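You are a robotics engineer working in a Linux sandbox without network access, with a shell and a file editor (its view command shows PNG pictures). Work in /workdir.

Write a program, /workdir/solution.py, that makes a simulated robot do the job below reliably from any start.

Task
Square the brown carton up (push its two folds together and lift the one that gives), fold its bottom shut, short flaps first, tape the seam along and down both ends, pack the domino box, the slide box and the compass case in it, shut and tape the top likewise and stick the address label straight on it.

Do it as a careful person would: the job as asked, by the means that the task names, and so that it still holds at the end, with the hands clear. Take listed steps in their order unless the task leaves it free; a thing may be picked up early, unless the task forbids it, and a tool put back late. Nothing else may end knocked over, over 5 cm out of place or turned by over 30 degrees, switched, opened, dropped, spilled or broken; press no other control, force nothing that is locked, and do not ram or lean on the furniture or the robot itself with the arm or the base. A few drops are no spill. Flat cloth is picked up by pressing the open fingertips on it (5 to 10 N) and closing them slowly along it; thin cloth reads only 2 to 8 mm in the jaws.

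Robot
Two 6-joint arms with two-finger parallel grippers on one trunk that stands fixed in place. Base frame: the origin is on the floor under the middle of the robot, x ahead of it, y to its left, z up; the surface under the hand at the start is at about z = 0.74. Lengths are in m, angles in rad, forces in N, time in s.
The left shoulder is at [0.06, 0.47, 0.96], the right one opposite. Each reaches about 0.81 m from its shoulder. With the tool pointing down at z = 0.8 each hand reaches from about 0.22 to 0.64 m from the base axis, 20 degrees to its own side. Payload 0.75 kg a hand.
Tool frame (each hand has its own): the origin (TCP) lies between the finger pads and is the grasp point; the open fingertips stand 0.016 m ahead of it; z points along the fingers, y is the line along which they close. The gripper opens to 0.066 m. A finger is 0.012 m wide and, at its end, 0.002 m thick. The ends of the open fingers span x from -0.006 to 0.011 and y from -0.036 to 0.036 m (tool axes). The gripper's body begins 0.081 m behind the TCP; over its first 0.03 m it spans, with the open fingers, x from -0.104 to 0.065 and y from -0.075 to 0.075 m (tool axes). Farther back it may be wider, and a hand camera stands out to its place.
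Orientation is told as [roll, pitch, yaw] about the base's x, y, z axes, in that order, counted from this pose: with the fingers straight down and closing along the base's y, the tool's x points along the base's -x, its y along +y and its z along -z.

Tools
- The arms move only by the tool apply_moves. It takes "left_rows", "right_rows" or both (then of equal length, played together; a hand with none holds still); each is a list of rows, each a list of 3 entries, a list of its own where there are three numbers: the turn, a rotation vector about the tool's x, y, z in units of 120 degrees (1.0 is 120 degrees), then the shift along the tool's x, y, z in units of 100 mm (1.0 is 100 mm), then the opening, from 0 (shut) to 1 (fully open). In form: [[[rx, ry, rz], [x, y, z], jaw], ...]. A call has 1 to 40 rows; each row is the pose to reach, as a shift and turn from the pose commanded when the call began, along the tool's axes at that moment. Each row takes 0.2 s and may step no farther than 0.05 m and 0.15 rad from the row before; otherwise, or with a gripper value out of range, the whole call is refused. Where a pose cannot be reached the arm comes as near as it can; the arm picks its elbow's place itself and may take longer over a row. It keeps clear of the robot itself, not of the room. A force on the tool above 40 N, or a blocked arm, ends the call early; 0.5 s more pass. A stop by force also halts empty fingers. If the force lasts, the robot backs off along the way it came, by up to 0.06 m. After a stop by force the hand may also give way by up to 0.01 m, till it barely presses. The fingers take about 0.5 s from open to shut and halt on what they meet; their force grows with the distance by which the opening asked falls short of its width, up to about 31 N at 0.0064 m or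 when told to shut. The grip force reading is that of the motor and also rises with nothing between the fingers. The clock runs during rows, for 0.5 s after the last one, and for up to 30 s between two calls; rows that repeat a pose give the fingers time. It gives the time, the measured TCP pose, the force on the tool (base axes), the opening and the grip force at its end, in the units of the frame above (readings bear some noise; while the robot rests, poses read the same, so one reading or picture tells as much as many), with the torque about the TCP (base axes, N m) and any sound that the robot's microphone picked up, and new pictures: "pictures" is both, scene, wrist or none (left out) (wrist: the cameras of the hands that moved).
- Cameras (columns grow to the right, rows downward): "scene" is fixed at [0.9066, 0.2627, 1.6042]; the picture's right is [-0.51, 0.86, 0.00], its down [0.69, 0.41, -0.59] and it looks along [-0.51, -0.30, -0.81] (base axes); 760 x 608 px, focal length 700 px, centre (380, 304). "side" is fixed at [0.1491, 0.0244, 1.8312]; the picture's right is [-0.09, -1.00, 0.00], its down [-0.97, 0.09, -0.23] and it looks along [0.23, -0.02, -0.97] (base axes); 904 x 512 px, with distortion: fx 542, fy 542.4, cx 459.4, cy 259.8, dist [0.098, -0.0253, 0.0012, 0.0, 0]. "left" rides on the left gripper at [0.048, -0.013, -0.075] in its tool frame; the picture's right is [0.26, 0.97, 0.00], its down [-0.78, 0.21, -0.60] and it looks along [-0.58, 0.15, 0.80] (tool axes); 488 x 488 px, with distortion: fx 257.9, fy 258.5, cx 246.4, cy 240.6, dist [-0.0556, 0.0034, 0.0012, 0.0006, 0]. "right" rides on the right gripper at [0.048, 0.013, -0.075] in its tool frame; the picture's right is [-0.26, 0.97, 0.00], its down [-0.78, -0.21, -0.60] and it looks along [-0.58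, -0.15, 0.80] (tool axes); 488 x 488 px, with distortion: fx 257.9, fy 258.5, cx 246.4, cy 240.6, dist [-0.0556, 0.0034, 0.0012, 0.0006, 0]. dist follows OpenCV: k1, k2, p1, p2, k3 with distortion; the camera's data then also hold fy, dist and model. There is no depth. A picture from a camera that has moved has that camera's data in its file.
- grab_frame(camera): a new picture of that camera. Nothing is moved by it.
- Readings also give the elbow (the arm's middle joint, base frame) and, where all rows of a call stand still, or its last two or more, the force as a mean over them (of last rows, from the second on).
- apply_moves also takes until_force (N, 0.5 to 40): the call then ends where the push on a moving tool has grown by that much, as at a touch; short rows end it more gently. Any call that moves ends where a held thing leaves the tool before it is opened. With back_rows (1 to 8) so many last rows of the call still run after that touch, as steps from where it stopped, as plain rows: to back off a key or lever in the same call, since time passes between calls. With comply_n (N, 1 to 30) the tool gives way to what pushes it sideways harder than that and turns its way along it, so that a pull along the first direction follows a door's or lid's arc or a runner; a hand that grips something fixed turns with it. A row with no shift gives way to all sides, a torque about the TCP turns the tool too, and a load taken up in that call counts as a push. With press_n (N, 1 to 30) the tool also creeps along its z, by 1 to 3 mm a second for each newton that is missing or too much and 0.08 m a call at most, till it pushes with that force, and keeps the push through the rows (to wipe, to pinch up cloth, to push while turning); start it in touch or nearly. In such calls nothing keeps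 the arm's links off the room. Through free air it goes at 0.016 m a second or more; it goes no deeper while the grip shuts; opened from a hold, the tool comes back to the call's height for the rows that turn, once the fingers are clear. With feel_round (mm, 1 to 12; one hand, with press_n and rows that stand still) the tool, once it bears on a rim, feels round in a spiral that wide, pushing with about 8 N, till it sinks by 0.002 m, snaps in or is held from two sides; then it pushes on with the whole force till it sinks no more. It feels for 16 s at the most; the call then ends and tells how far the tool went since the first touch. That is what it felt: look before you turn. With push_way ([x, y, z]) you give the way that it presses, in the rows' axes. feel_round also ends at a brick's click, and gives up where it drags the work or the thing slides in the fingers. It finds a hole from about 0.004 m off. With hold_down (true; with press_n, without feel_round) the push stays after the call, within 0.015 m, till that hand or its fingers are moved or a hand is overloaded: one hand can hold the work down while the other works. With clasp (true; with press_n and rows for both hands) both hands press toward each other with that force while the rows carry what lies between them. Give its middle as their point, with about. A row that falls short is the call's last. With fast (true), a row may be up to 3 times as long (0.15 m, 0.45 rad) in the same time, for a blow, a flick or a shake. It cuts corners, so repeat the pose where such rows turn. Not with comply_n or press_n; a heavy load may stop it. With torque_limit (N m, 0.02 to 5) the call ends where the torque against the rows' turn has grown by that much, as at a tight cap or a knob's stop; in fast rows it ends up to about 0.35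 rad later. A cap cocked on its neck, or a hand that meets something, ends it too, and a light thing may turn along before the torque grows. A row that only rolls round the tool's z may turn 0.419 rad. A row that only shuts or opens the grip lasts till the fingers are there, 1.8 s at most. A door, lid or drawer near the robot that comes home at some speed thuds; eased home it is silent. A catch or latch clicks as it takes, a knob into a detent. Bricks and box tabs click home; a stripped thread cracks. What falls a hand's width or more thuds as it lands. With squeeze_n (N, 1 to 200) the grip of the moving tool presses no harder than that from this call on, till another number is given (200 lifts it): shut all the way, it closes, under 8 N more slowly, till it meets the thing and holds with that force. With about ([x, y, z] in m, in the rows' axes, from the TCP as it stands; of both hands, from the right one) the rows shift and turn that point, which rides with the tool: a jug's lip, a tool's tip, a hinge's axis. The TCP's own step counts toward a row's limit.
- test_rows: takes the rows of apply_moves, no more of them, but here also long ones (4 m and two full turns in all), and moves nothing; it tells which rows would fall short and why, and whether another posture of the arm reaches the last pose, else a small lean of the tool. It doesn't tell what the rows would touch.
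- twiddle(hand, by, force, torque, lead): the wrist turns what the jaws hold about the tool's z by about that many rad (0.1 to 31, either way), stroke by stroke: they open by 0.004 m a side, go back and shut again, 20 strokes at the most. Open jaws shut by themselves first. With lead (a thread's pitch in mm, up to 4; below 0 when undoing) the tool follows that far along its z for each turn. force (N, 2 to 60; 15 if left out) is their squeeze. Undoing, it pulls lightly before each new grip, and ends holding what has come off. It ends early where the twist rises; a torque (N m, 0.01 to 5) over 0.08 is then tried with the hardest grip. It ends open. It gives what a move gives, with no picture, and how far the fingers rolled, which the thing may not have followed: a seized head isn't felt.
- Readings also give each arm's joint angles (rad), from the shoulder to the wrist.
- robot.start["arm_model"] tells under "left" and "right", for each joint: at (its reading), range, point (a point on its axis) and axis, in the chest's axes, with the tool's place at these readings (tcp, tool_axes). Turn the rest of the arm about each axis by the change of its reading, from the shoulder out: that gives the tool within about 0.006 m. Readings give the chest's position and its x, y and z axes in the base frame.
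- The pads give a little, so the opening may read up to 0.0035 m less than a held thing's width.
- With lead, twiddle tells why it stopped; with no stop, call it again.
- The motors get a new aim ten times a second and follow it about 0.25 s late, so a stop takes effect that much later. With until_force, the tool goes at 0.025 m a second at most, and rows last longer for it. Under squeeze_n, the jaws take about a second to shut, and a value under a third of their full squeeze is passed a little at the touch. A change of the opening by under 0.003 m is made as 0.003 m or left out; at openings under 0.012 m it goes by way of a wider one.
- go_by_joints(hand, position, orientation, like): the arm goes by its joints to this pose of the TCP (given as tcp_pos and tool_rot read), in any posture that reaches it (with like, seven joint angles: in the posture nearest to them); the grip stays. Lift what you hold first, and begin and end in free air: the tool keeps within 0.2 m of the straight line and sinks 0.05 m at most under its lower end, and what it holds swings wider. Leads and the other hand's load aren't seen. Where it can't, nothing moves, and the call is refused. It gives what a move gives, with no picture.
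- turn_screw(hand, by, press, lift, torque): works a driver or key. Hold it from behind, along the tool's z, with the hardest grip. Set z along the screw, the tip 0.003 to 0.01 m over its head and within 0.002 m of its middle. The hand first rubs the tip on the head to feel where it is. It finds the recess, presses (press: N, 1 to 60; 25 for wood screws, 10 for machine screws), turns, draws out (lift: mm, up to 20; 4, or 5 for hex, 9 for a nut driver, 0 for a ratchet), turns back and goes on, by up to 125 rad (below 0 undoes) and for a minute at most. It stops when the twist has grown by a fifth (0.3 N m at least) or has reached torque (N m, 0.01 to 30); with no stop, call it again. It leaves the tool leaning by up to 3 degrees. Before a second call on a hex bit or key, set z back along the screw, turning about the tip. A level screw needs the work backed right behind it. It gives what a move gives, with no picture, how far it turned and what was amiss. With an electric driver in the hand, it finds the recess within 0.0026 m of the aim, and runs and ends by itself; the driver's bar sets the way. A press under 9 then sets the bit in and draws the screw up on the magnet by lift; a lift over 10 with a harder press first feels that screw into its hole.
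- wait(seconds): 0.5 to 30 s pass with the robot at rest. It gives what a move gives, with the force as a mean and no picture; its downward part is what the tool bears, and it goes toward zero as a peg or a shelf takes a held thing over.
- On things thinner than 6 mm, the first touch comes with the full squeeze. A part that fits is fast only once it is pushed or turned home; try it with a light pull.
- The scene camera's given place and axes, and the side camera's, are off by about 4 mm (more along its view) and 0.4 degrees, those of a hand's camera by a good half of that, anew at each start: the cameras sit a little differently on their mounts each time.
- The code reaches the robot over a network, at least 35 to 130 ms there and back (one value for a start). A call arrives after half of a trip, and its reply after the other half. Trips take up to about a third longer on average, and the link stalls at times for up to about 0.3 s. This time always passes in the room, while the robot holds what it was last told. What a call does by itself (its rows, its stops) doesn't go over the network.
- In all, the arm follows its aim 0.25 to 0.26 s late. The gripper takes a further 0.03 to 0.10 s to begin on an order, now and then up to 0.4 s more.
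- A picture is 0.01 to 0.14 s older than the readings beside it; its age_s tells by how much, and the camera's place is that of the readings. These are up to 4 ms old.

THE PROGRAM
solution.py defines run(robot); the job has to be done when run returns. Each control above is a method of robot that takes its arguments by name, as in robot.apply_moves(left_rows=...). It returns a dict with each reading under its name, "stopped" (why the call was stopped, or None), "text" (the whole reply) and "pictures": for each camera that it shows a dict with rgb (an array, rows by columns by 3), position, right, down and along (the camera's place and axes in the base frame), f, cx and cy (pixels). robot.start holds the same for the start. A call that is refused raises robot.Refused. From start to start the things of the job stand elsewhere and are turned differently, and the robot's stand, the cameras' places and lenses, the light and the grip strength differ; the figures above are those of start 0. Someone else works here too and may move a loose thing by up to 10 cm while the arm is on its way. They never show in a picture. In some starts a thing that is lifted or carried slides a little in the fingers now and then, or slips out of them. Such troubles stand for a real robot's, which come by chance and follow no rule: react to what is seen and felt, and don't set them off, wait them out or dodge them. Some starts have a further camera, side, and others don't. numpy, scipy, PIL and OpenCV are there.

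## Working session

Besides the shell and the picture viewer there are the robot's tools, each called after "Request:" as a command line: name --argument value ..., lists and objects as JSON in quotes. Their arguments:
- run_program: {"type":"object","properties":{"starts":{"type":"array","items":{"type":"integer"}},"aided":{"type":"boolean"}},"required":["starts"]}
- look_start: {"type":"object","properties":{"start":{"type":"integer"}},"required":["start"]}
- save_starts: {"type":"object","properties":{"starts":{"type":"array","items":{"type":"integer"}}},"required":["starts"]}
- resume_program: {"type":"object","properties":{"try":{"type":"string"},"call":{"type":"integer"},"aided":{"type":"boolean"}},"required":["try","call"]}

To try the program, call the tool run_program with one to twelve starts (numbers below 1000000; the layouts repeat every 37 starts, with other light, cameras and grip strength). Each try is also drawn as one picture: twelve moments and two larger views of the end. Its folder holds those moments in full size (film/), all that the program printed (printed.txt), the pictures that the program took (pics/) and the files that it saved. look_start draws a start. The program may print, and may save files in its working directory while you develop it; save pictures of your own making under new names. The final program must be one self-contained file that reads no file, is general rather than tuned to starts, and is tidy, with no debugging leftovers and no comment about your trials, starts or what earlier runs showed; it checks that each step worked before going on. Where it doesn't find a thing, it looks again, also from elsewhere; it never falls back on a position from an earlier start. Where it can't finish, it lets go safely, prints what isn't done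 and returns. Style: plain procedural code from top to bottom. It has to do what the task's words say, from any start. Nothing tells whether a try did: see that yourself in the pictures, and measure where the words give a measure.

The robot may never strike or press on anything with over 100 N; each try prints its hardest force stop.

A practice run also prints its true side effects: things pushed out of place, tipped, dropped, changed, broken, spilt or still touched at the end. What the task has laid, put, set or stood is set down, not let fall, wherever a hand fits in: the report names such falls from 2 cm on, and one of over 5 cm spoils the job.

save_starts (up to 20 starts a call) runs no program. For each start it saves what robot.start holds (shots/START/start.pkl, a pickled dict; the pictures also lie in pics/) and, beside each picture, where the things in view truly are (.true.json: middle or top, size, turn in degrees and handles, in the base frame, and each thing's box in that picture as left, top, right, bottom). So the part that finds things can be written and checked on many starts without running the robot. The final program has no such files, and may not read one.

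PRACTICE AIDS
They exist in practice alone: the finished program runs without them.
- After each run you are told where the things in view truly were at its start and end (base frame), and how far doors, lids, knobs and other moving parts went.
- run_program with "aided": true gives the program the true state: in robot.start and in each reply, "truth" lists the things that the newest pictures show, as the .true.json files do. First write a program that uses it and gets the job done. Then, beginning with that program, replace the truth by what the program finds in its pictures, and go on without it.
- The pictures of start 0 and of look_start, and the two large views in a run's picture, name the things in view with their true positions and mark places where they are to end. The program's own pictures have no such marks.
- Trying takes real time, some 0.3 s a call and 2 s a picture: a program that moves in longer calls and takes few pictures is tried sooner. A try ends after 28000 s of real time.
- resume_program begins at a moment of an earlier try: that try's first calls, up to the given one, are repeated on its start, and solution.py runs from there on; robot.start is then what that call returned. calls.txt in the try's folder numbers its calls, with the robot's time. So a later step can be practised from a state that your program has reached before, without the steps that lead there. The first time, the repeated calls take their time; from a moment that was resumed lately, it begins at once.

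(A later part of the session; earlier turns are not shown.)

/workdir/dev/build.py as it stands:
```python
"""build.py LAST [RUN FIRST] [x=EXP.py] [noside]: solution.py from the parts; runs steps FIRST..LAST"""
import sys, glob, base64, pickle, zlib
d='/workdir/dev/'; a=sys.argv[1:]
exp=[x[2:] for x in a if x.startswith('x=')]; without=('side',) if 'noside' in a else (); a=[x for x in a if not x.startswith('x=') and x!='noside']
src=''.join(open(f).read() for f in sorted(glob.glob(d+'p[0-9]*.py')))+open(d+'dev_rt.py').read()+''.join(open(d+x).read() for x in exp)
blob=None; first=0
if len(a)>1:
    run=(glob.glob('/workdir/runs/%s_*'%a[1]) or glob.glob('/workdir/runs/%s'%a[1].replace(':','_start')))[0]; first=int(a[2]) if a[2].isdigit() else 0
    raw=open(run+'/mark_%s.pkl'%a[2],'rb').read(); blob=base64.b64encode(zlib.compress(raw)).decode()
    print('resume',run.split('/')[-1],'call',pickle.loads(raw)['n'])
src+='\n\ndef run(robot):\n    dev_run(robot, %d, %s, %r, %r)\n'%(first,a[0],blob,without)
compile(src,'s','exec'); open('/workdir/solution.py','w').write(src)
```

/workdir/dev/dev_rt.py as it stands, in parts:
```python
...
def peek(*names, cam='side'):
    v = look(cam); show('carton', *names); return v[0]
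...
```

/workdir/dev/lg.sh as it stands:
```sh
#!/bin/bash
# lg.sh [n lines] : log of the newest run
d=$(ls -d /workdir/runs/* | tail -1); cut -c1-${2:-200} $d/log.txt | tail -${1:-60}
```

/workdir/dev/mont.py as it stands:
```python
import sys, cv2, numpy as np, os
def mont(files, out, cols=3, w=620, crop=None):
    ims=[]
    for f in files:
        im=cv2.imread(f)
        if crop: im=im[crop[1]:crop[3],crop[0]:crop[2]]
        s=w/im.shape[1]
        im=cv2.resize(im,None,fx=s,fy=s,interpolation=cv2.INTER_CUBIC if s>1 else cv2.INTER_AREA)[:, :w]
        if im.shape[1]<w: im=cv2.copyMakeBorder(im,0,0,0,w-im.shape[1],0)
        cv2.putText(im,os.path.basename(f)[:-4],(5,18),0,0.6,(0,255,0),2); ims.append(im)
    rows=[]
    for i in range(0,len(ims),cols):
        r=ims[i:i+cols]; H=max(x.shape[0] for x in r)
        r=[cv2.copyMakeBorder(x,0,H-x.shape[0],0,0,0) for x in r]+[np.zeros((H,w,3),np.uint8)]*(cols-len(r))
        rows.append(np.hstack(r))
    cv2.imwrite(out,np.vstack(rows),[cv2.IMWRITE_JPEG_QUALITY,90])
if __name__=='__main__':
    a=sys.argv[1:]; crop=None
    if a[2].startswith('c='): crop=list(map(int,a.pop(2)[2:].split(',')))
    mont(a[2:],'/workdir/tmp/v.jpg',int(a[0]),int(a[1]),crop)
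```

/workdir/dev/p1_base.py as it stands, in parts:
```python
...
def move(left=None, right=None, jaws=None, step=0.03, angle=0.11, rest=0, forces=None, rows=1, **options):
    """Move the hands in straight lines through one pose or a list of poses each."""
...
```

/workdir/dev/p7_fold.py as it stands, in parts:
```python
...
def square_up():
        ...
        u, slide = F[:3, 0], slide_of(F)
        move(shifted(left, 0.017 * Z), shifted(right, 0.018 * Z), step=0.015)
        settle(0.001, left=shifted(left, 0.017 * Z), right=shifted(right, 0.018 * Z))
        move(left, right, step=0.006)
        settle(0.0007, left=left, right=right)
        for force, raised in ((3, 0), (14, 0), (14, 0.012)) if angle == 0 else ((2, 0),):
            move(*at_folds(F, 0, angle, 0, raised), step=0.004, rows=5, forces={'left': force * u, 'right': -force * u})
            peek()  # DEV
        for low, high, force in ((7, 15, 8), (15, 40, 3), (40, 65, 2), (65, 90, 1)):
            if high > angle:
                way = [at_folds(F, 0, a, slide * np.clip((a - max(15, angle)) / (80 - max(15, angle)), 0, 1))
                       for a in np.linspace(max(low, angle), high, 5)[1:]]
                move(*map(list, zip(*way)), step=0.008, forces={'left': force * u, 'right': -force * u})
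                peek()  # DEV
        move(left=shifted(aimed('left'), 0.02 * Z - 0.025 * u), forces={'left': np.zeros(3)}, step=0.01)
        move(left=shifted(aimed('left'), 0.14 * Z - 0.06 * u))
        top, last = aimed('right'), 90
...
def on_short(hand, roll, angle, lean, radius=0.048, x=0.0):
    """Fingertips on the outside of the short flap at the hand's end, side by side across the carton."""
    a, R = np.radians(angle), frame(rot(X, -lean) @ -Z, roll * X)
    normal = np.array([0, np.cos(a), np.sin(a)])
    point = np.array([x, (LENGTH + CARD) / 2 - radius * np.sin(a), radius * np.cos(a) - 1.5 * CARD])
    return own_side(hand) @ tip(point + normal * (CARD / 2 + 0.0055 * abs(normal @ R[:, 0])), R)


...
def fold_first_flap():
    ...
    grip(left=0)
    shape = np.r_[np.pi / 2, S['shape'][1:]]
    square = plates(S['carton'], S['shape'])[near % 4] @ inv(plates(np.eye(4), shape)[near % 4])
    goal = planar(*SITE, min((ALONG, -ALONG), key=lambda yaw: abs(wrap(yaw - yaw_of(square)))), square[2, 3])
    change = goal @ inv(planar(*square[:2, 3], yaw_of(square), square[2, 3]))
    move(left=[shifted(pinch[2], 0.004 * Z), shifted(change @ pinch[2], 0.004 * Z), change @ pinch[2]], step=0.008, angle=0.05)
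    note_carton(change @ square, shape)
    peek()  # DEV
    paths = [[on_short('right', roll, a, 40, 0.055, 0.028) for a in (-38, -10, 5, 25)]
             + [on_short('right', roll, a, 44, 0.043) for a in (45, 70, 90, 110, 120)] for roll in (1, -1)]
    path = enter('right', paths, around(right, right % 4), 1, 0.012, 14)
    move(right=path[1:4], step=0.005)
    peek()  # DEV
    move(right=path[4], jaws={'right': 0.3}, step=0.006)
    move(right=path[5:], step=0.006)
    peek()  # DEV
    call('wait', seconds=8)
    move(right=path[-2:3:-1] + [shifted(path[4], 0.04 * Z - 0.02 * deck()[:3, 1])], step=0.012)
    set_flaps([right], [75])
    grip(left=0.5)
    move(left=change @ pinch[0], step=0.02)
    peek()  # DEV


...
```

```bash
cd /workdir/dev; ./lg.sh 100 210
```

```text
  THING domino box   [0.4   0.381] 126 err [ 1.2 -2.1] -0.3 spread [0.4 0.4] 60/68 33/71 40/79 0/0
  THING slide box    [0.283 0.272] 90 err [ 2.6 -0.3] -1.1 spread [0.6 0.8] 60/63 1/2 0/0 0/0
  THING compass case [ 0.488 -0.445] 17 err [-0.4  1.1] 0.6 spread [0.6 0.6] 36/46 34/40 0/0 21/54
  THING tape gun     [ 0.451 -0.3  ] 10 err [0.9 2.3] -0.3 spread [0.4 0.3] 66/162 107/121 0/0 97/149
  THING label        [0.521 0.309] -89 err [-1.4 -0.8] 0.6 spread [0.6 0.5] 44/51 14/15 47/55 0/0
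STEP 1 finding the other things done t=92 real 4 
== MARK 2 60
site [0.455 0.03 ] -82.0
STEP 2 making room done t=92 real 0 
== MARK 3 60
  enter left slide_flat 0.46 2
  enter right slide_flat 0.42 5
  FIT [ 0.446 -0.007  0.746] yaw -90 2,0,0,0,0,0,0,0,0 0.78 95/107 98/125 46/53 60/77 err [ 0 -1  0] dev [1 1 0]
  FIT [0.456 0.029 0.746] yaw -83 2,0,0,0,0,0,0,0,0 0.81 95/107 109/128 56/59 61/82 err [ 0 -1 -1] dev [1 1 0]
  enter left square_up 0.38 0
  enter right square_up 0.43 0
  FIT [0.456 0.029 0.746] yaw -83 2,0,0,0,0,0,0,0,0 0.80 136/154 115/134 15/26 19/23 err [ 0 -1 -1] dev [1 1 1]
     C [0.45, 0.105, 0.742] yaw -82.0 tilt 0 corner 2 ? bottom 0,?,0,0 top 0,?,0,0
     C [0.452, 0.105, 0.743] yaw -82.0 tilt 0 corner 2 ? bottom 0,?,0,0 top 0,?,0,0
     C [0.451, 0.103, 0.743] yaw -83.0 tilt 0 corner 4 ? bottom 0,?,0,0 top 0,?,0,0
     C [0.45, 0.105, 0.744] yaw -83.0 tilt 1 corner 9 ? bottom 0,?,0,0 top 0,?,0,0
     C [0.46, 0.074, 0.761] yaw -83.0 tilt 10 corner 9 ? bottom 0,?,0,0 top 0,?,0,0
     C [0.474, 0.054, 0.769] yaw -84.0 tilt 14 corner 16 ? bottom 0,-0,0,0 top 0,?,0,0
     C [0.469, 0.002, 0.743] yaw -83.0 tilt 0 corner 84 ? bottom 0,-0,0,0 top 0,-0,0,0
     C [0.467, 0.004, 0.742] yaw -82.0 tilt 0 corner 106 106 bottom 0,-0,0,0 top 0,-0,0,0
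     C [0.469, -0.023, 0.742] yaw -82.0 tilt 0 corner 135 135 bottom ?,-0,0,0 top 0,-0,0,0
     C [0.465, -0.028, 0.742] yaw -82.0 tilt 0 corner 120 120 bottom 0,-0,0,0 top ?,-0,0,0
     C [0.465, -0.028, 0.742] yaw -82.0 tilt 0 corner 102 102 bottom 0,-0,0,0 top ?,-0,0,0
  FIT [ 0.464 -0.04   0.817] yaw -82 80,0,1,1,-0,0,0,-1,0 0.79 135/156 108/142 134/154 75/97 err [ 0 -1 -1] dev [1 1 0]
STEP 3 squaring the carton done t=155 real 73 
== MARK 4 119
  enter right stand_up 0.42 3
  FIT [ 0.465 -0.04   0.816] yaw -82 80,1,0,2,-1,1,0,1,1 0.76 132/150 142/172 24/43 29/47 err [ 0  0 -1] dev [1 1 1]
     C [0.279, -0.003, 0.864] yaw -90.0 tilt 90 corner 80 80 bottom 0,-0,0,0 top 0,-0,0,?
  FIT [ 0.351 -0.014  0.864] yaw -90 80,5,0,-1,1,-0,-0,4,0 0.55 77/125 87/148 58/96 85/168 err [1 0 0] dev [3 1 0]
  FIT [ 0.352 -0.015  0.864] yaw -90 80,4,1,-1,1,0,-0,4,0 0.59 108/155 85/147 62/96 93/168 err [ 1 -1  0] dev [3 1 0]
  FIT [ 0.393 -0.02   0.816] yaw -90 82,5,1,-1,-4,1,0,2,1 0.17 6/110 29/128 31/101 12/98 err [ 40  -6 -70] dev [163   3 136]
STEP 4 standing it up done t=190 real 33 
== MARK 5 139
  THING domino box   [0.4  0.38] 126 err [ 1.6 -3.3] 0.4 spread [0.8 0.9] 7/18 34/71
  THING slide box    [0.283 0.272] 90 err [ 2.6 -0.3] -1.2 spread [0.6 0.9] 60/63 0/0
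  THING compass case [ 0.489 -0.444] 19 err [0.2 2.3] 2.6 spread [0.9 0.8] 20/29 35/40
  THING tape gun     [ 0.451 -0.3  ] 10  spread [0.8 0.5] 56/99 70/71
  THING label        [0.522 0.306] -90 err [-0.3 -2.9] 0.1 spread [1.  0.8] 12/12 44/50
  enter left fold_first_flap 0.47 0
  FIT [ 0.353 -0.015  0.865] yaw -90 80,1,0,-0,-0,-1,-0,5,0 0.57 67/104 37/71 28/65 109/161 err [ 1 -1  1] dev [3 1 1]
  FIT [ 0.353 -0.015  0.865] yaw -90 80,1,0,-0,-0,-1,-0,5,0 0.57 67/104 37/71 28/65 109/161 err [ 1 -1  1] dev [3 1 1]
     C [0.287, -0.013, 0.864] yaw -90.0 tilt 90 corner 80 80 bottom 0,-0,0,0 top 0,?,0,0
  enter right fold_first_flap 0.2 1
     C [0.289, -0.013, 0.864] yaw -89.0 tilt 90 corner 90 90 bottom 0,20,0,0 top -0,-0,?,0
     C [0.289, -0.013, 0.864] yaw -89.0 tilt 90 corner 123 123 bottom -2,6,0,0 top -0,-0,?,0
     C [0.289, -0.013, 0.864] yaw -89.0 tilt 90 corner 93 93 bottom -1,6,0,0 top -1,-0,?,0
  enter left fold_other_flaps 0.11 1
  enter right fold_other_flaps 0.48 1
  FIT [ 0.364 -0.007  0.865] yaw -89 93,2,76,0,-0,-1,-0,-5,-0 0.51 71/133 99/189 23/41 30/52 err [ 1  4 -4] dev [ 3 28 24]
  FIT [ 0.364 -0.007  0.864] yaw -89 93,2,76,0,-0,-1,-0,-4,-0 0.51 67/133 99/188 23/41 31/52 err [ 1  4 -4] dev [ 3 28 24]
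     C [0.299, -0.052, 0.889] yaw -92.0 tilt 90 corner 89 89 bottom 3,65,0,0 top -6,?,2,0
     C [0.317, -0.059, 0.907] yaw -94.0 tilt 90 corner 82 82 bottom 36,78,-44,-3 top -1,?,12,1
  FIT [ 0.372 -0.017  0.865] yaw -86 93,48,89,4,90,8,-0,-4,-0 0.07 17/163 16/218 5/117 2/30 err [-18  48 -43] dev [21 67 72]
  FIT [ 0.428 -0.066  0.865] yaw -56 94,49,90,2,88,-1,-0,-5,2 0.11 31/151 10/128 0/69 1/12 err [ 36   0 -43] dev [ 73 103  71]
  enter left fold_other_flaps -0.04 1
     C [0.288, -0.045, 0.891] yaw -93.0 tilt 88 corner 87 87 bottom 49,93,-22,-1 top 15,?,-1,1
     C [0.287, -0.046, 0.891] yaw -91.0 tilt 88 corner 87 87 bottom 48,93,-22,-1 top 15,?,-1,1
  FIT [0.36  0.002 0.865] yaw -90 93,23,87,90,90,4,-0,-5,-0 0.12 16/84 16/145 0/48 11/69 err [ -8 128 -11] dev [45 33 26]
  FIT [ 0.364 -0.116  0.865] yaw -86 91,22,88,89,90,3,-0,-5,3 0.30 43/111 64/188 8/70 14/45 err [ -4   9 -11] dev [45 33 26]
  enter right fold_other_flaps 0.3 1
#193 t=281 | r [ 0.342 -0.027 0.989] e[-1 13 61] r[ 6.2 -3.4 0.5] F[-1 -2 5] w4.7 STOP stopped in row 18 (right hand): the force on the tool passed its limit at 40 N (the readings are from after th
     C [0.309, 0.008, 0.864] yaw -78.0 tilt 90 corner 26 26 bottom 23,26,-25,-18 top 4,?,2,-2
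  FIT [ 0.369 -0.006  0.864] yaw -88 94,54,93,58,90,-1,-0,-5,-8 0.05 6/165 4/161 14/153 9/198 err [-65   7 -13] dev [44 73 24]
  FIT [ 0.46  -0.03   0.864] yaw -72 95,52,92,52,92,-2,-0,-5,-1 0.11 20/169 21/140 16/151 13/130 err [ 26 -21 -13] dev [73 91 26]
  FIT [ 0.363 -0.002  0.865] yaw -89 93,57,90,61,90,-1,-4,-5,-3 0.05 6/147 8/169 22/224 6/225 err [-72  11 -13] dev [42 72 24]
  FIT [ 0.441 -0.072  0.864] yaw -46 92,47,88,50,88,2,-0,-5,2 0.20 22/145 31/132 12/143 45/110 err [ 11 -67 -12] dev [114 109  24]
FAIL Traceback (most recent call last):
  File "solution.py", line 2111, in dev_run
    t0 = time.time(); STEPS[k][1](); h = heard()
                      ~~~~~~~~~~~^^
  File "solution.py", line 1672, in shut_flaps
    find_carton((2,) + (10,) * 8)
    ~~~~~~~~~~~^^^^^^^^^^^^^^^^^^
  File "solution.py", line 1168, in find_carton
    raise Failed('the carton is not as it should be')
<run_path>.Failed: the carton is not as it should be

     C [0.372, 0.028, 0.864] yaw -105.0 tilt 90 corner 60 60 bottom 18,41,-22,-7 top 4,-0,?,-1
```

```bash
cd /workdir/dev; for f in $(grep -l "on_short\|close_flaps" old/x*.py | sort -V); do echo "## $f"; done; cat old/x36.py old/x37.py | cut -c1-260
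```

```text
## old/x32.py
def label_truth():
    t = LINK.get('truth', {}).get('address label')
    P = deck() @ pose([0.038, 0, 0.002], rot(Z, -90))
    if t: log('     L', np.round(apply(inv(P), t['centre'] + OFF) * 1000), t['yaw'], t['tilt'], t['foot_top_z'], heard())
def experiment(robot):
    LINK['quiet'] = 2; roll = S['roll']
    def at(F, x, z, pitch): return F @ tip([x, 0, z], frame(rot(Y, pitch) @ X, roll * Z))
    D = deck(); P = D @ pose([0.038, 0, 0.002], rot(Z, -90)); log(np.degrees(yaw_of(P)) - 90)
    def lay(a, pitch): return at(P, 0.0475 - 0.081 * np.cos(np.radians(a)), 0.081 * np.sin(np.radians(a)), pitch)
    def press(x, z, r, lean=25): return P @ tip([x, 0, z], rot(Z, -60) @ rot(Y, lean) @ rot(Z, 60) @ frame(-Z, r * Y))
    move(left=shifted(lay(43, 35), 0.008 * Z), step=0.01); settle(0.001, left=shifted(lay(43, 35), 0.008 * Z)); look('left', 'scene'); label_truth()
    for a, pitch in ((40, 35), (30, 33), (20, 31), (11, 30)):
        move(left=lay(a, pitch), step=0.004); look('scene'); label_truth()
    look('left')
    def press(x, z, r, lean=30): return P @ tip([x, 0, z], frame(rot(X, lean) @ -Z, r * X))
    q, path = best('right', [[press(0.036, 0.03, r, l), press(0.036, 0, r, l), press(-0.04, 0, r, l)] for r in (1, -1) for l in (20, 35, 50)], obstacles(["carton"]), 0)
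    log(apart(S['aim']['left'], q[1]))
    travel("right", q[0], 0, 0.01); move(right=path[1], step=0.006); move(forces={'right': -6 * Z}, rows=4); look('scene', 'right'); label_truth()
    grip(left=0.1); look('scene', 'left'); label_truth()
    move(left=shifted(aimed('left'), -0.02 * P[:3, 0] + 0.002 * Z), step=0.003); look('scene', 'left'); label_truth()
    move(left=shifted(aimed('left'), -0.03 * P[:3, 0] + 0.04 * Z), step=0.006); look('scene'); label_truth()
    park('left')
    move(right=path[2], step=0.006); look('scene'); label_truth()
    move(right=shifted(path[2], 0.04 * Z), forces={'right': 0 * Z}, step=0.006); park('right'); look('scene', 'side'); label_truth()
def experiment(robot):
    LINK['quiet'] = True; S['things'].pop('unknown', None)
    F = planar(*S['flat']); peek()
    def on(F, h, z, lean): return F @ tip([SIGN[h] * 0.12, 0, z], frame(rot(Y, SIGN[h] * lean) @ -Z, S['r'] * Y))
    for lean, goal in ((0, planar(-0.02, -0.04, 0.0, 0)), (12, planar(0.02, 0.04, 0.0, 0)), (0, planar(-0.01, -0.03, 0.15, 0))):
        G = F @ goal
        P = {}
        for h in HANDS:
            opts = []
            for r in (1, -1):
                S['r'] = r; opts.append([on(F, h, 0.05, lean), on(F, h, 0.007, lean), on(G, h, 0.007, lean), on(G, h, 0.05, lean)])
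            q, P[h] = best(h, opts, obstacles(['table']), 1, other_arm(h))
            travel(h, q[0], 1)
        move(*(P[h][1] for h in HANDS), step=0.01); move(forces={h: -6 * Z for h in HANDS}, rows=4); peek()
        LINK['quiet'] = False
        d = {h: 2.5 * unit(P[h][2][:3, 3] - P[h][1][:3, 3]) - 6 * Z for h in HANDS}
        move(forces=d, rows=3)
        move(*(P[h][2] for h in HANDS), step=0.006); peek(); log('want', apply(G, [-0.075, 0, 0]) - OFF, np.degrees(yaw_of(G)))
        LINK['quiet'] = True
        move(*(P[h][3] for h in HANDS), forces={h: 0 * Z for h in HANDS}, step=0.01); peek()
        t = LINK.get('truth', {}).get('brown carton')
        F = G if t is None else planar(*(t['centre'] + OFF)[:2], np.radians(t['yaw'])) @ pose([0.075, 0, 0])
```

```bash
cd /workdir/dev; cat pm.sh; ls ../runs/064_start9/pics | grep png | tr '\n' ' ' | cut -c1-1500
```

```text
#!/bin/bash
# pm.sh COLS WIDTH SED-RANGE [crop] [pattern]: montage of the newest run's pictures
d=$(ls -d /workdir/runs/* | tail -1); rm -f /workdir/tmp/v.jpg
python3 /workdir/dev/mont.py $1 $2 $4 $(ls $d/pics/*$5*.png | sed -n "$3")
070_scene.png 071_side.png 072_scene.png 073_left.png 074_right.png 078_side.png 079_scene.png 080_left.png 081_right.png 088_side.png 089_scene.png 090_left.png 091_right.png 095_side.png 096_scene.png 097_left.png 098_right.png 108_side.png 110_side.png 112_side.png 114_side.png 117_side.png 119_side.png 122_side.png 126_side.png 129_side.png 131_side.png 133_side.png 138_side.png 139_scene.png 140_left.png 141_right.png 145_side.png 146_scene.png 147_left.png 148_right.png 155_side.png 161_side.png 162_scene.png 163_left.png 164_right.png 165_side.png 166_scene.png 168_side.png 169_scene.png 170_left.png 171_right.png 175_side.png 179_side.png 182_side.png 188_side.png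 192_side.png 193_scene.png 194_left.png 195_right.png 199_side.png 202_side.png 204_side.png 205_scene.png 206_left.png 207_right.png 210_side.png 213_side.png 218_side.png 219_scene.png 220_left.png 221_right.png 226_side.png 232_side.png 233_scene.png 234_left.png 235_right.png 238_side.png 239_scene.png 240_left.png 241_right.png 242_side.png 243_scene.png 244_left.png 245_right.png 
```

```bash
cd /workdir/dev; grep -l "close_flaps()" old/x*.py h1.py; grep -n "hold_wall\|pinch" old/x*.py h1.py | cut -c1-150 | head; P=../runs/064_start9/pics; python3 mont.py 4 400 c=300,80,640,380 $P/{117,119,122,126}_side.png $P/{175,179,182,188}_side.png
```

```text
old/x32.py
h1.py
old/x12.py:6:    pinch_wall('left', near, 1, [0.05 * np.sign(P[near][1, 0])]); peek()
old/x15.py:7:    pinch_wall('right', near % 4, 1, [-0.07 * np.sign(P[near % 4][1, 0])]); peek()
old/x35.py:14:    move(jaws={'left': 0}); mark('pinched')
h1.py:33:def pinch_wall(hand, wall, end, alongs, depth=0.084):
h1.py:36:        path = [hold_wall(P, *hold, d) for d in (-0.015, 0.04, depth)]
h1.py:38:    m, q, path = max(options, key=lambda o: o[0]); log('pinch', m)
```

View /workdir/tmp/v.jpg

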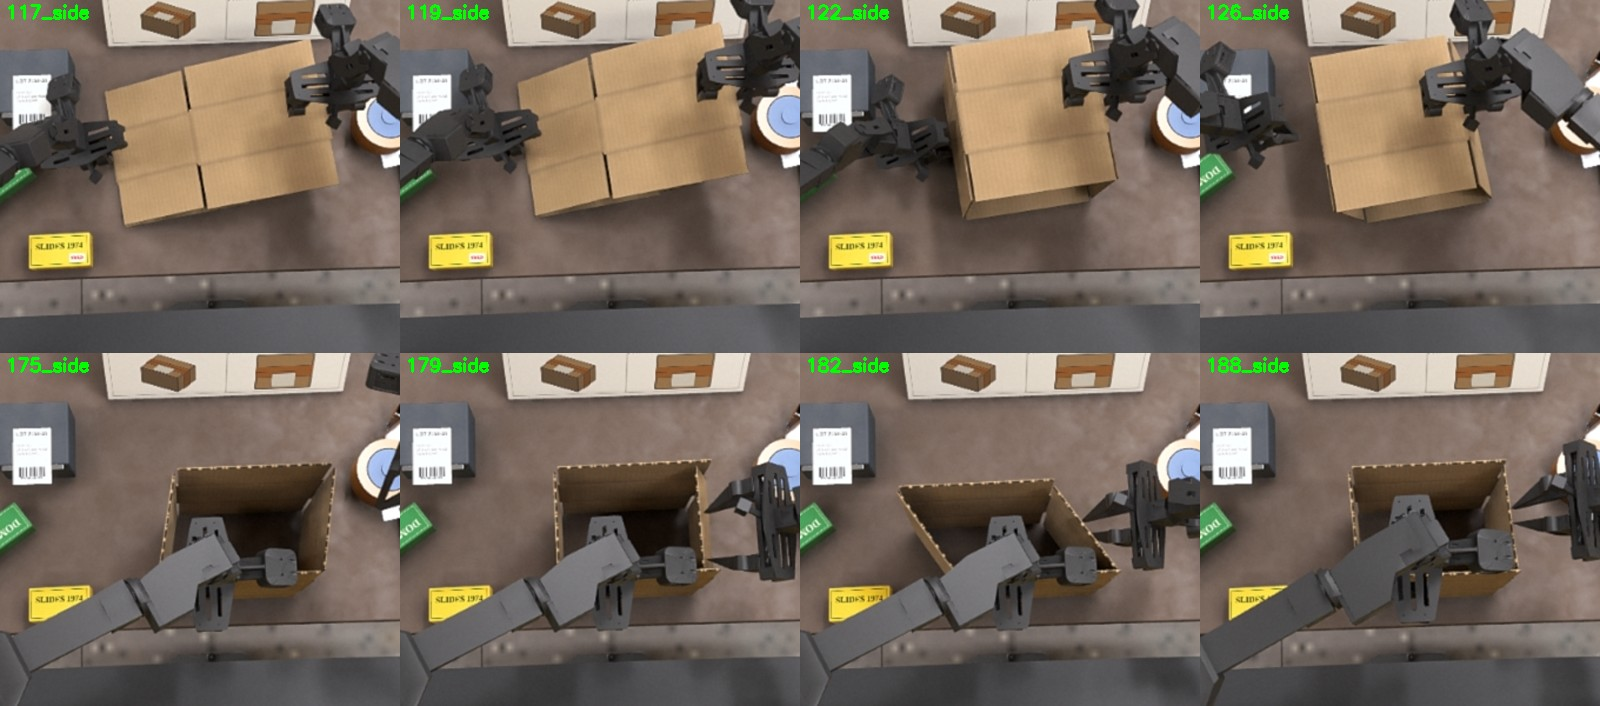

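```bash
cd /workdir/dev; cat old/x35.py old/x12.py old/x13.py old/x32.py| cut -c1-280; sed -n 28,45p h1.py | cut -c1-250
```

```text
def label_truth():
    t = LINK.get('truth', {}).get('address label')
    if t: log('     L', t['centre'], t['yaw'], t['tilt'], t['foot_top_z'], t['size'], 'in tool', np.round(apply(inv(tool('left')), t['centre'] + OFF) * 1000), heard())
def experiment(robot):
    LINK['quiet'] = 2
    L = planar(0.526 + OFF[0], 0.308 + OFF[1], 0, 0.815)
    def at(F, x, z, pitch, roll): return F @ tip([x, 0, z], frame(rot(Y, pitch) @ X, roll * Z))
    D = deck(); P = D @ pose([0.036, 0, 0.002], rot(Z, -90))
    opts = [[at(L, -0.075, 0.0, 25, r), at(L, -0.034, 0, 25, r), at(L, -0.12, 0.03, 25, r), at(L, -0.12, 0.1, 30, r), at(P, -0.034, 0.07, 35, r), at(P, -0.034, 0.01, 35, r)] for r in (1, -1)]
    q, path = best('left', opts, obstacles(['feeder']), 0.3); roll = np.sign(path[0][2, 1]); log(np.degrees(q[::3]).round()); S['roll'] = roll
    travel('left', q[0], 0.3, 0.01); settle(left=path[0]); look('left', 'scene'); label_truth()
    move(left=path[1], step=0.006); settle(0.001, left=path[1]); look('left', 'scene'); label_truth()
    grip(left=0, rest=5); log(width('left')); look('left', 'scene'); label_truth()
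    move(jaws={'left': 0}); mark('pinched')
    for x, z in ((-0.05, 0.003), (-0.08, 0.01), (-0.12, 0.03)):
        move(left=at(L, x, z, 25, roll), step=0.004); look('left', 'scene'); label_truth(); log(LINK['last']['left_wrist_force'])
    move(left=path[3:5], step=0.015); look('left', 'scene', 'side'); label_truth()
    move(jaws={'left': 0}); mark('over')
def experiment(robot):
    LINK['quiet'] = True
    P = plates(S['carton'], S['shape'])
    near = min((0, 2), key=lambda k: P[k][0, 3]); right = min((1, 3), key=lambda k: P[k][1, 3])
    park('right')
    pinch_wall('left', near, 1, [0.05 * np.sign(P[near][1, 0])]); peek()
    square_face(0, 0, near)
    k = 4 + right; out = flap_face(k, 0); side = -np.sign(out[0, 0])
    options = []
    angles = [-35, -20, -10, -5, 0, 5, 10, 20, 30]
    for roll in (1, -1):
        R = frame(out[:3, :3] @ rot(X, 40) @ -Y, roll * out[:3, 0])
        path = [touch(flap_face(k, a), (0.028 * side, 0.055), R, 0.066) for a in angles]
        options.append((*rate('right', path[:5], but(k, k % 4), 1, other_arm('right')), path))
    m, q, path = max(options, key=lambda o: o[0]); log(m)
    travel('right', q[0], 1, 0.012)
    LINK['quiet'] = False
    for T in path[2:]:
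        move(right=T, step=0.005); peek()
    R = path[0][:3, :3]
    for a in (30, 50, 70, 90):
        move(right=touch(flap_face(k, a), (0, 0.045), R, 0.02), jaws={'right': 0.3}, step=0.005); peek()
    move(right=[touch(flap_face(k, a), (0, 0.045), R, 0.02) for a in (70, 45, 20, -10)], step=0.01); peek()
    call('wait', seconds=10); peek()
    move(right=[touch(flap_face(k, a), (0, 0.04), R, 0.02) for a in (20, 45, 70, 90, 110, 120)], step=0.006); peek()
    move(right=[touch(flap_face(k, a), (0, 0.04), R, 0.02) for a in (90, 70, 45, 20, -10)], step=0.01); peek()
    call('wait', seconds=10); peek(); move(jaws={'right': 0.3}); mark('one')
def experiment(robot):
    LINK['quiet'] = True
    R = aimed('right')[:3, :3]; k = 5
    move(right=[touch(flap_face(k, a), (0, 0.04), R, 0.02) for a in (20, 45, 70, 90, 110, 120)], step=0.01); peek()
    call('wait', seconds=25); peek()
    move(right=[touch(flap_face(k, a), (0, 0.04), R, 0.02) for a in (90, 70, 45, 20, -10)], step=0.01); peek()
    move(right=[touch(flap_face(k, a), (0, 0.04), R, 0.02) for a in (20, 45, 70, 90, 110, 130, 145)], step=0.01); peek()
    move(right=[touch(flap_face(k, a), (0, 0.04), R, 0.02) for a in (120, 90, 70, 45, 20, -10)], step=0.01); peek()
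    sh = S['shape'].copy(); sh[2] = 1.0; note_carton(S['carton'], sh)
    angles = [-20, 0, 10, 20, 30, 45]
    m, q, path = plan_fold('right', 6, angles, (-0.06, 0.06))
    travel('right', q[0], 0, 0.012)
    LINK['quiet'] = False
    for T in path[2:]:
        move(right=T, step=0.005); peek()
    look('scene')
def experiment(robot):
    LINK['quiet'] = True
    close_flaps(); find_carton()
    move(jaws={'right': 1}); mark('top')
            path = [touch(f, (0, radius), R, 0.066) for f in faces]
            options.append((*rate(hand, path, but(k, k % 4), 1), path))
        log(hand, [o[0] for o in options])
        P[hand] = max(options, key=lambda o: o[0])
    return P
def pinch_wall(hand, wall, end, alongs, depth=0.084):
    P = plates(S['carton'], S['shape'])[wall]; options = []
    for hold in [(end, roll, along) for roll in (1, -1) for along in alongs]:
        path = [hold_wall(P, *hold, d) for d in (-0.015, 0.04, depth)]
        options.append((*rate(hand, path, obstacles(['carton']), 0.5, other_arm(hand)), path))
    m, q, path = max(options, key=lambda o: o[0]); log('pinch', m)
    travel(hand, q[0], 0.5, 0.012); move(**{hand: path[1:]}, step=0.012); settle(**{hand: path[2]}); grip(**{hand: 0})
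    return path
def square_face(k, angle, held):
    T, sh = S['carton'], S['shape'].copy()
    W = plates(T, sh)[held]; sh[0] = np.pi / 2
    note_carton(W @ inv(plates(np.eye(4), sh)[held]), sh)
def leanings(leans=(10, 25, 40, 55), step=30):
```

```bash
cd /workdir/runs; for d in 0{1,2}*; do if grep -q "corner \(2\|3\|4\|5\|6\|7\|8\|9\) " $d/log.txt 2>/dev/null; then echo "## $d"; grep -o "tilt [0-9]* corner [0-9?]*" $d/log.txt | awk '{printf "%s/%s ", $2,$4}' | cut -c1-300; echo; fi; done; grep -n "def square_up" -A32 ../dev/old/p5_carton.py | cut -c1-170
```

```text
## 015_start9
0/2 0/2 0/5 1/11 10/10 0/56 0/85 5/55 5/54 

## 019_start9
0/2 0/2 0/2 

## 025_start9
2/2 2/2 2/2 0/2 2/2 2/2 2/2 2/2 2/2 
```

```bash
cd /workdir/runs; for d in 00* 01*; do echo "$d $(wc -l < $d/log.txt 2>/dev/null)"; done 2>/dev/null | tr '\n' ';'; echo; for d in 011 012 013 014 016; do echo "## $d"; grep -i "left wall\|corner" $d*/log.txt | cut -c1-120 | head -14; done; grep -l "at_folds\|fold_pose" ../dev/old/* ; cut -c1-230 015_start9/log.txt | head -30
```

```text
004_start0 ;005_start0 ;006_start9 ;007_start9 ;008_start27 ;008_start9 ;009_start9 42;010_start9 27;011_start9 40;012_start9 69;013_start9 59;014_start9 13;015_start9 34;016_start9 17;017_start9 20;018_start9 16;019_start9 21;
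## 011
## 012
## 013
## 014
## 016
     C [0.454, 0.062, 0.742] yaw -90.0 tilt 0 corner 33 33 bottom -0,0,0,? top -0,0,0,?
     C [0.454, 0.062, 0.742] yaw -90.0 tilt 0 corner 33 33 bottom -0,0,0,0 top -0,0,0,?
     C [0.454, 0.062, 0.742] yaw -90.0 tilt 0 corner 33 33 bottom -0,0,0,0 top ?,0,0,0
     C [0.454, 0.062, 0.742] yaw -90.0 tilt 0 corner 33 33 bottom -0,0,0,0 top -0,0,0,?
     C [0.454, 0.062, 0.742] yaw -90.0 tilt 0 corner 33 33 bottom -0,0,0,? top -0,0,0,?
     C [0.454, 0.062, 0.742] yaw -90.0 tilt 0 corner 33 33 bottom -0,0,0,? top -0,0,0,?
     C [0.454, 0.062, 0.742] yaw -90.0 tilt 0 corner 33 33 bottom -0,0,0,? top -0,0,0,?
#55 t=97 | l [0.447 0.195 0.856] e[-1 0 2] r[ 0.4 0.1 -0.3] F[1 0 1] w0.0 | r [ 0.344 -0.427 1.151] e[0 1 3] r[ 0. -0.7 -0. ] F[1 1 1] w65.9
#56 t=101 | r [ 0.446 -0.172 0.863] e[-2 -2 2] r[-0.2 0. 0.1] F[-3 -3 0] w65.9
#57 t=102 | l [0.446 0.194 0.773] e[-3 0 0] r[ 0.3 0.3 -0.1] F[1 0 1] w0.0 | r [ 0.446 -0.17 0.788] e[-1 -1 2] r[-0.2 -0.1 0. ] F[2 0 1] w65.9
#58 t=103 | l [0.445 0.195 0.755] e[-3 0 -1] r[ 0.4 0.5 -0. ] F[-4 2 3] w0.0 | r [ 0.446 -0.17 0.769] e[-1 0 1] r[-0.2 0.1 0.2] F[1 0 2] w65.9
#59 t=104 | l [0.451 0.194 0.757] e[-1 0 -1] r[ 0.1 -0.1 -0.2] F[-3 2 1] w0.0 | r [ 0.448 -0.169 0.768] e[-1 1 1] r[-0.1 0.1 0.2] F[-4 -2 2] w65.9
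#60 t=105 | l [0.449 0.195 0.757] e[-1 0 -1] r[ 0.1 0.1 -0.4] F[ 3 -2 -2] w0.0 | r [ 0.448 -0.169 0.768] e[0 2 0] r[ 0. -0. 0.3] F[2 2 0] w65.9
#61 t=106 | r [ 0.446 -0.171 0.766] e[-1 1 -2] r[-0.1 0.1 -0.1] F[ 4 4 -3] w65.9
#62 t=107 | l [0.447 0.186 0.757] e[-2 0 0] r[ 0.1 -0.1 -0.2] F[-4 6 2] w0.0 | r [ 0.447 -0.162 0.769] e[-1 0 1] r[0. 0.1 0. ] F[-4 -7 1] w65.9
    tips [array([-184.9,   -1.6,    2.8]), array([185. ,  -0.8,   7.9])]
     C [0.45, 0.069, 0.742] yaw -90.0 tilt 0 corner 2 2 bottom ?,-0,0,0 top ?,-0,0,0
#64 t=109 | l [0.449 0.186 0.757] e[ 1 -1 1] r[ 0.1 -0.4 -0.3] F[-3 15 1] w0.0 | r [ 0.448 -0.161 0.769] e[1 1 1] r[-0.1 -0.2 0.3] F[ -2 -15 1] w66.1
    tips [array([-184.3,    0.9,    3.6]), array([184.7,   1.1,   8.3])]
     C [0.451, 0.069, 0.742] yaw -90.0 tilt 0 corner 2 2 bottom ?,-0,0,0 top ?,-0,0,0
#66 t=110 | l [0.449 0.186 0.757] e[ 1 -1 1] r[ 0.1 -0.4 -0.3] F[-3 15 1] w0.0 | r [ 0.447 -0.161 0.777] e[-1 1 -3] r[-0.3 0.3 0.5] F[ 1 -13 -3] w65.9
    tips [array([-184.1,    1.1,    3.7]), array([184.4,  -0.6,  16.2])]
     C [0.451, 0.068, 0.742] yaw -90.0 tilt 0 corner 5 5 bottom ?,-0,0,0 top ?,-0,0,0
#68 t=112 | l [0.449 0.186 0.757] e[ 1 -2 1] r[ 0. -0.4 -0.8] F[1 8 0] w0.0 | r [ 0.445 -0.159 0.797] e[-2 0 -4] r[-0.6 0. 0.5] F[ 0 -8 -3] w65.9
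    tips [array([-184.6,    1. ,    3.6]), array([181.8,  -1.7,  35.5])]
     C [0.45, 0.069, 0.743] yaw -90.0 tilt 1 corner 11 11 bottom ?,-0,0,0 top ?,-0,0,0
#70 t=114 | l [0.453 0.161 0.756] e[ 5 12 -1] r[0.4 0.2 0.8] F[-3 9 3] w0.0 | r [ 0.451 -0.177 0.855] e[ 3 -6 -2] r[-0.6 -0.1 -0.1] F[ 4 -2 -1] w65.9
    tips [array([-159.4,    5. ,    2. ]), array([198.5,   3.5,  91.4])]
     C [0.453, 0.044, 0.76] yaw -90.0 tilt 10 corner 10 10 bottom ?,-0,0,0 top 0,-0,0,0
#72 t=116 | l [0.456 0.112 0.755] e[ 8 12 -1] r[ 0.3 -0.2 0.8] F[-5 9 4] w0.0 | r [ 0.45 -0.175 0.895] e[ 3 -3 0] r[-0.4 -0.1 -0.1] F[ 0 -2 -1] w65.9
    tips [array([-110.4,    8.2,    1.6]), array([195.3,   2.8, 129.9])]
     C [0.455, -0.008, 0.743] yaw -90.0 tilt 0 corner 56 56 bottom ?,-0,0,0 top 0,-0,0,0
#74 t=119 | l [0.453 0.1 0.753] e[5 6 0] r[ 0.4 -0.2 0.4] F[0 4 1] w0.0 | r [ 0.451 -0.12 0.918] e[ 4 -1 9] r[ 0.3 -0.8 -0.4] F[-4 -5 6] w65.9
    tips [array([-94.5,   4.7,   2.8]), array([140.1,   3.9, 152.4])]
     C [0.454, -0.023, 0.743] yaw -89.0 tilt 0 corner 85 85 bottom ?,-0,0,0 top 0,-0,0,0
#79 t=120 | l [0.453 0.1 0.753] e[4 6 0] r[ 0.3 -0.1 0.6] F[0 3 4] w0.0
== MARK up 79
```

```bash
cd /workdir/dev; python3 - <<'E'
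p='p7_fold.py'; s=open(p).read()
s=s.replace("((7, 15, 8), (15, 40, 3), (40, 65, 2), (65, 90, 1))","((7, 15, 14), (15, 28, 13), (28, 45, 7), (45, 65, 2), (65, 90, 1))")
s=s.replace("""    paths = [[on_short('right', roll, a, 40, 0.055, 0.028) for a in (-38, -10, 5, 25)]
             + [on_short('right', roll, a, 44, 0.043) for a in (45, 70, 90, 110, 120)] for roll in (1, -1)]
""","""    stages = [(a, 40, 0.055, 0.028) for a in (-38, -10, 5, 25)] + [(45, 42, 0.053, 0.02), (70, 44, 0.05, 0.008)]
    paths = [[on_short('right', roll, *stage) for stage in stages + [(a, 44, 0.045) for a in (90, 110, 120)]] for roll in (1, -1)]
""")
s=s.replace("""    move(right=path[4], jaws={'right': 0.3}, step=0.006)
    move(right=path[5:], step=0.006)
""","""    move(right=path[4:6], step=0.006)
    peek()  # DEV
    move(right=path[6:], jaws={'right': 0.5}, step=0.006)
""")
open(p,'w').write(s)
E
python3 build.py 5
```

```text
(no output)
```

Request:
run_program --starts '[9,0,1]' --aided true

```text
start 9: the program ran to its end; ended at 168 s after 131 calls; force stops 0; side effects: lot carton right is still touched; picture: runs/065_start9/film.png
truly, at the start (base frame, m): brown carton middle [0.45, 0.067, 0.742], turned -90.0 degrees; domino box middle [0.402, 0.382, 0.758], turned 126.0 degrees; brown carton inside top [0.408, 0.067, 0.818], turned -90.0 degrees; slide box middle [0.284, 0.271, 0.758], turned -89.0 degrees; compass case middle [0.492, -0.448, 0.755], turned -164.0 degrees; address label middle [0.526, 0.308, 0.815], turned -90.0 degrees; brown carton back bottom flap middle [0.364, -0.082, 0.751], turned to 0.0 degrees (shut 90.0, open 0.0); label feeder middle [0.561, 0.307, 0.777], turned -90.0 degrees; brown carton back wall middle [0.45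, -0.082, 0.751], turned to 178.0 degrees (shut 90.0, open 0.0); brown carton front bottom flap middle [0.364, 0.067, 0.742], turned to 0.0 degrees (shut 90.0, open 0.0); brown carton back top flap middle [0.536, -0.082, 0.751], turned to 0.0 degrees (shut 90.0, open 0.0); brown carton left bottom flap middle [0.368, 0.103, 0.748], turned to 0.0 degrees (shut 90.0, open 0.0); blue tape gun middle [0.454, -0.304, 0.769], turned 10.0 degrees; brown carton left wall middle [0.45, 0.103, 0.748], turned to 2.0 degrees (shut 90.0, open 0.0); brown carton front top flap middle [0.536, 0.067, 0.742], turned to 0.0 degrees (shut 90.0, open 0.0); brown carton left top flap middle [0.532, 0.103, 0.748], turned to 0.0 degrees (shut 90.0, open 0.0)
truly, at the end (base frame, m): domino box middle [0.402, 0.382, 0.758], turned 126.0 degrees; brown carton inside top [0.363, -0.226, 0.876], turned -70.0 degrees; slide box middle [0.284, 0.271, 0.758], turned -89.0 degrees; compass case middle [0.492, -0.448, 0.755], turned -164.0 degrees; address label middle [0.526, 0.308, 0.815], turned -90.0 degrees; brown carton right wall middle [0.436, -0.302, 0.991], turned to 59.6 degrees (shut 90.0, open 0.0); brown carton back wall middle [0.403, -0.21, 0.97], turned to 120.4 degrees (shut 90.0, open 0.0); brown carton right top flap middle [0.514, -0.274, 0.99], turned to -0.0 degrees (shut 90.0, open 0.0); brown carton right bottom flap middle [0.358, -0.329, 0.991], turned to 0.0 degrees (shut 90.0, open 0.0); brown carton back top flap middle [0.484, -0.181, 0.969], turned to 0.0 degrees (shut 90.0, open 0.0); brown carton back bottom flap middle [0.322, -0.238, 0.971], turned to 0.0 degrees (shut 90.0, open 0.0); brown carton front top flap middle [0.505, -0.242, 0.831], turned to 0.7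 degrees (shut 90.0, open 0.0); brown carton front bottom flap middle [0.342, -0.3, 0.832], turned to 0.3 degrees (shut 90.0, open 0.0); brown carton left wall middle [0.391, -0.179, 0.81], turned to 59.6 degrees (shut 90.0, open 0.0); brown carton left top flap middle [0.468, -0.151, 0.809], turned to 0.0 degrees (shut 90.0, open 0.0); brown carton left bottom flap middle [0.313, -0.206, 0.811], turned to 0.0 degrees (shut 90.0, open 0.0)
truly, parts that move: brown carton back bottom flap turns from 90 (shut) to 0 (open) degrees: 0 at the start, 0 to 0 on the way, 0 at the end; brown carton back wall turns from 90 (shut) to 0 (open) degrees: 178 at the start, 45 to 178 on the way, 120.4 at the end; brown carton front bottom flap turns from 90 (shut) to 0 (open) degrees: 0 at the start, 0 to 0.3 on the way, 0.3 at the end; brown carton back top flap turns from 90 (shut) to 0 (open) degrees: 0 at the start, 0 to 0 on the way, 0 at the end; brown carton left bottom flap turns from 90 (shut) to 0 (open) degrees: 0 at the start, 0 to 0 on the way, 0 at the end; brown carton left wall turns from 90 (shut) to 0 (open) degrees: 2 at the start, 2 to 135 on the way, 59.6 at the end; brown carton front top flap turns from 90 (shut) to 0 (open) degrees: 0 at the start, 0 to 0.7 on the way, 0.7 at the end; brown carton left top flap turns from 90 (shut) to 0 (open) degrees: 0 at the start, 0 to 0 on the way, 0 at the end
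FAIL Failed('the carton is not as it should be')

start 0: the program ran to its end; ended at 219 s after 161 calls; force stops 0; side effects: lot carton right is still touched; picture: runs/065_start0/film.png
truly, at the start (base frame, m): brown carton middle [0.463, 0.032, 0.742], turned -105.0 degrees; domino box middle [0.446, 0.289, 0.758], turned -109.0 degrees; brown carton inside top [0.422, 0.043, 0.818], turned -105.0 degrees; slide box middle [0.312, 0.182, 0.758], turned -107.0 degrees; compass case middle [0.447, -0.521, 0.755], turned -160.0 degrees; address label middle [0.557, 0.266, 0.815], turned -120.0 degrees; brown carton back wall middle [0.424, -0.113, 0.751], turned to 178.0 degrees (shut 90.0, open 0.0); brown carton back bottom flap middle [0.341, -0.091, 0.751], turned to 0.0 degrees (shut 90.0, open 0.0); brown carton back top flap middle [0.508, -0.135, 0.751], turned to 0.0 degrees (shut 90.0, open 0.0); brown carton left bottom flap middle [0.392, 0.087, 0.748], turned to 0.0 degrees (shut 90.0, open 0.0); brown carton front bottom flap middle [0.379, 0.054, 0.742], turned to 0.0 degrees (shut 90.0, open 0.0); brown carton left wall middle [0.471, 0.066, 0.748], turned to 2.0 degrees (shut 90.0, open 0.0); blue tape gun middle [0.427, -0.365, 0.769], turned 11.0 degrees; label feeder middle [0.588, 0.248, 0.777], turned -120.0 degrees; brown carton front top flap middle [0.546, 0.01, 0.742], turned to 0.0 degrees (shut 90.0, open 0.0); brown carton left top flap middle [0.551, 0.045, 0.748], turned to 0.0 degrees (shut 90.0, open 0.0)
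truly, at the end (base frame, m): brown carton middle [0.373, -0.257, 0.848], turned -89.0 degrees; domino box middle [0.427, 0.289, 0.758], turned -114.0 degrees; slide box middle [0.312, 0.194, 0.758], turned -136.0 degrees; compass case middle [0.447, -0.521, 0.755], turned -160.0 degrees; address label middle [0.557, 0.266, 0.815], turned -120.0 degrees; brown carton right wall middle [0.357, -0.278, 1.007], turned to 61.8 degrees (shut 90.0, open 0.0); brown carton back wall middle [0.339, -0.181, 0.976], turned to 118.2 degrees (shut 90.0, open 0.0); brown carton right top flap middle [0.437, -0.259, 1.017], turned to -0.0 degrees (shut 90.0, open 0.0); brown carton right bottom flap middle [0.278, -0.296, 0.997], turned to 0.0 degrees (shut 90.0, open 0.0); brown carton back top flap middle [0.423, -0.162, 0.987], turned to 0.0 degrees (shut 90.0, open 0.0); brown carton back bottom flap middle [0.256, -0.201, 0.965], turned to 0.0 degrees (shut 90.0, open 0.0); brown carton front top flap middle [0.457, -0.238, 0.859], turned to 0.8 degrees (shut 90.0, open 0.0); brown carton front bottom flap middle [0.29, -0.276, 0.837], turned to 0.6 degrees (shut 90.0, open 0.0); brown carton left wall middle [0.355, -0.161, 0.817], turned to 61.8 degrees (shut 90.0, open 0.0); brown carton left top flap middle [0.435, -0.142, 0.827], turned to 0.0 degrees (shut 90.0, open 0.0); brown carton left bottom flap middle [0.275, -0.18, 0.806], turned to 0.0 degrees (shut 90.0, open 0.0)
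truly, parts that move: brown carton back wall turns from 90 (shut) to 0 (open) degrees: 178 at the start, 45 to 178 on the way, 118.2 at the end; brown carton back bottom flap turns from 90 (shut) to 0 (open) degrees: 0 at the start, 0 to 0 on the way, 0 at the end; brown carton back top flap turns from 90 (shut) to 0 (open) degrees: 0 at the start, 0 to 0 on the way, 0 at the end; brown carton left bottom flap turns from 90 (shut) to 0 (open) degrees: 0 at the start, 0 to 0 on the way, 0 at the end; brown carton front bottom flap turns from 90 (shut) to 0 (open) degrees: 0 at the start, 0 to 0.6 on the way, 0.6 at the end; brown carton left wall turns from 90 (shut) to 0 (open) degrees: 2 at the start, 2 to 135 on the way, 61.8 at the end; brown carton front top flap turns from 90 (shut) to 0 (open) degrees: 0 at the start, 0 to 0.8 on the way, 0.8 at the end; brown carton left top flap turns from 90 (shut) to 0 (open) degrees: 0 at the start, 0 to 0 on the way, 0 at the end
FAIL Failed('the carton is not as it should be')

start 1: the program ran to its end; ended at 403 s after 272 calls; force stops 0; side effects: none; picture: runs/065_start1/film.png
truly, at the start (base frame, m): brown carton middle [0.5, 0.218, 0.742], turned -90.0 degrees; domino box middle [0.484, 0.44, 0.758], turned -108.0 degrees; brown carton inside top [0.458, 0.218, 0.818], turned -90.0 degrees; slide box middle [0.382, 0.386, 0.758], turned -97.0 degrees; compass case middle [0.515, -0.285, 0.755], turned 5.0 degrees; address label middle [0.575, 0.458, 0.815], turned -90.0 degrees; brown carton back bottom flap middle [0.414, 0.068, 0.751], turned to 0.0 degrees (shut 90.0, open 0.0); brown carton back wall middle [0.5, 0.068, 0.751], turned to 178.0 degrees (shut 90.0, open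 0.0); brown carton left bottom flap middle [0.417, 0.253, 0.748], turned to 0.0 degrees (shut 90.0, open 0.0); brown carton front bottom flap middle [0.414, 0.218, 0.742], turned to 0.0 degrees (shut 90.0, open 0.0); brown carton left wall middle [0.5, 0.253, 0.748], turned to 2.0 degrees (shut 90.0, open 0.0); blue tape gun middle [0.504, -0.153, 0.769], turned 10.0 degrees; brown carton back top flap middle [0.586, 0.068, 0.751], turned to 0.0 degrees (shut 90.0, open 0.0); brown carton left top flap middle [0.582, 0.253, 0.748], turned to 0.0 degrees (shut 90.0, open 0.0); label feeder middle [0.611, 0.458, 0.777], turned -90.0 degrees; brown carton front top flap middle [0.586, 0.218, 0.742], turned to 0.0 degrees (shut 90.0, open 0.0)
truly, at the end (base frame, m): brown carton middle [0.346, 0.016, 0.864], turned -77.0 degrees; domino box middle [0.442, 0.494, 0.758], turned -52.0 degrees; brown carton inside top [0.421, 0.034, 0.906], turned -77.0 degrees; slide box middle [0.382, 0.386, 0.758], turned -97.0 degrees; compass case middle [0.512, -0.345, 0.755], turned -20.0 degrees; address label middle [0.575, 0.458, 0.815], turned -90.0 degrees; brown carton left bottom flap middle [0.404, 0.103, 0.909], turned to 88.1 degrees (shut 90.0, open 0.0); brown carton left wall middle [0.397, 0.141, 0.864], turned to 88.5 degrees (shut 90.0, open 0.0); brown carton front bottom flap middle [0.375, 0.023, 0.936], turned to 50.9 degrees (shut 90.0, open 0.0); brown carton back bottom flap middle [0.484, 0.044, 0.948], turned to 20.7 degrees (shut 90.0, open 0.0); brown carton right bottom flap middle [0.439, -0.04, 0.911], turned to 85.9 degrees (shut 90.0, open 0.0); brown carton right wall middle [0.446, -0.077, 0.864], turned to 88.5 degrees (shut 90.0, open 0.0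); brown carton left top flap middle [0.397, 0.14, 0.781], turned to 0.8 degrees (shut 90.0, open 0.0); brown carton back wall middle [0.497, 0.047, 0.864], turned to 91.5 degrees (shut 90.0, open 0.0); brown carton right top flap middle [0.446, -0.077, 0.781], turned to 0.9 degrees (shut 90.0, open 0.0); blue tape gun middle [0.509, -0.237, 0.769], turned 12.0 degrees
truly, parts that move: brown carton back bottom flap turns from 90 (shut) to 0 (open) degrees: 0 at the start, -1.5 to 41.8 on the way, 20.7 at the end; brown carton back wall turns from 90 (shut) to 0 (open) degrees: 178 at the start, 45 to 178 on the way, 91.5 at the end; brown carton left bottom flap turns from 90 (shut) to 0 (open) degrees: 0 at the start, 0 to 103.9 on the way, 88.1 at the end; brown carton front bottom flap turns from 90 (shut) to 0 (open) degrees: 0 at the start, -0.1 to 90.3 on the way, 50.9 at the end; brown carton left wall turns from 90 (shut) to 0 (open) degrees: 2 at the start, 2 to 135 on the way, 88.5 at the end; brown carton back top flap turns from 90 (shut) to 0 (open) degrees: 0 at the start, -3.5 to 1.6 on the way, -1 at the end; brown carton left top flap turns from 90 (shut) to 0 (open) degrees: 0 at the start, 0 to 0.8 on the way, 0.8 at the end; brown carton front top flap turns from 90 (shut) to 0 (open) degrees: 0 at the start, -4.9 to 14.3 on the way, 5.7 at the end
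```

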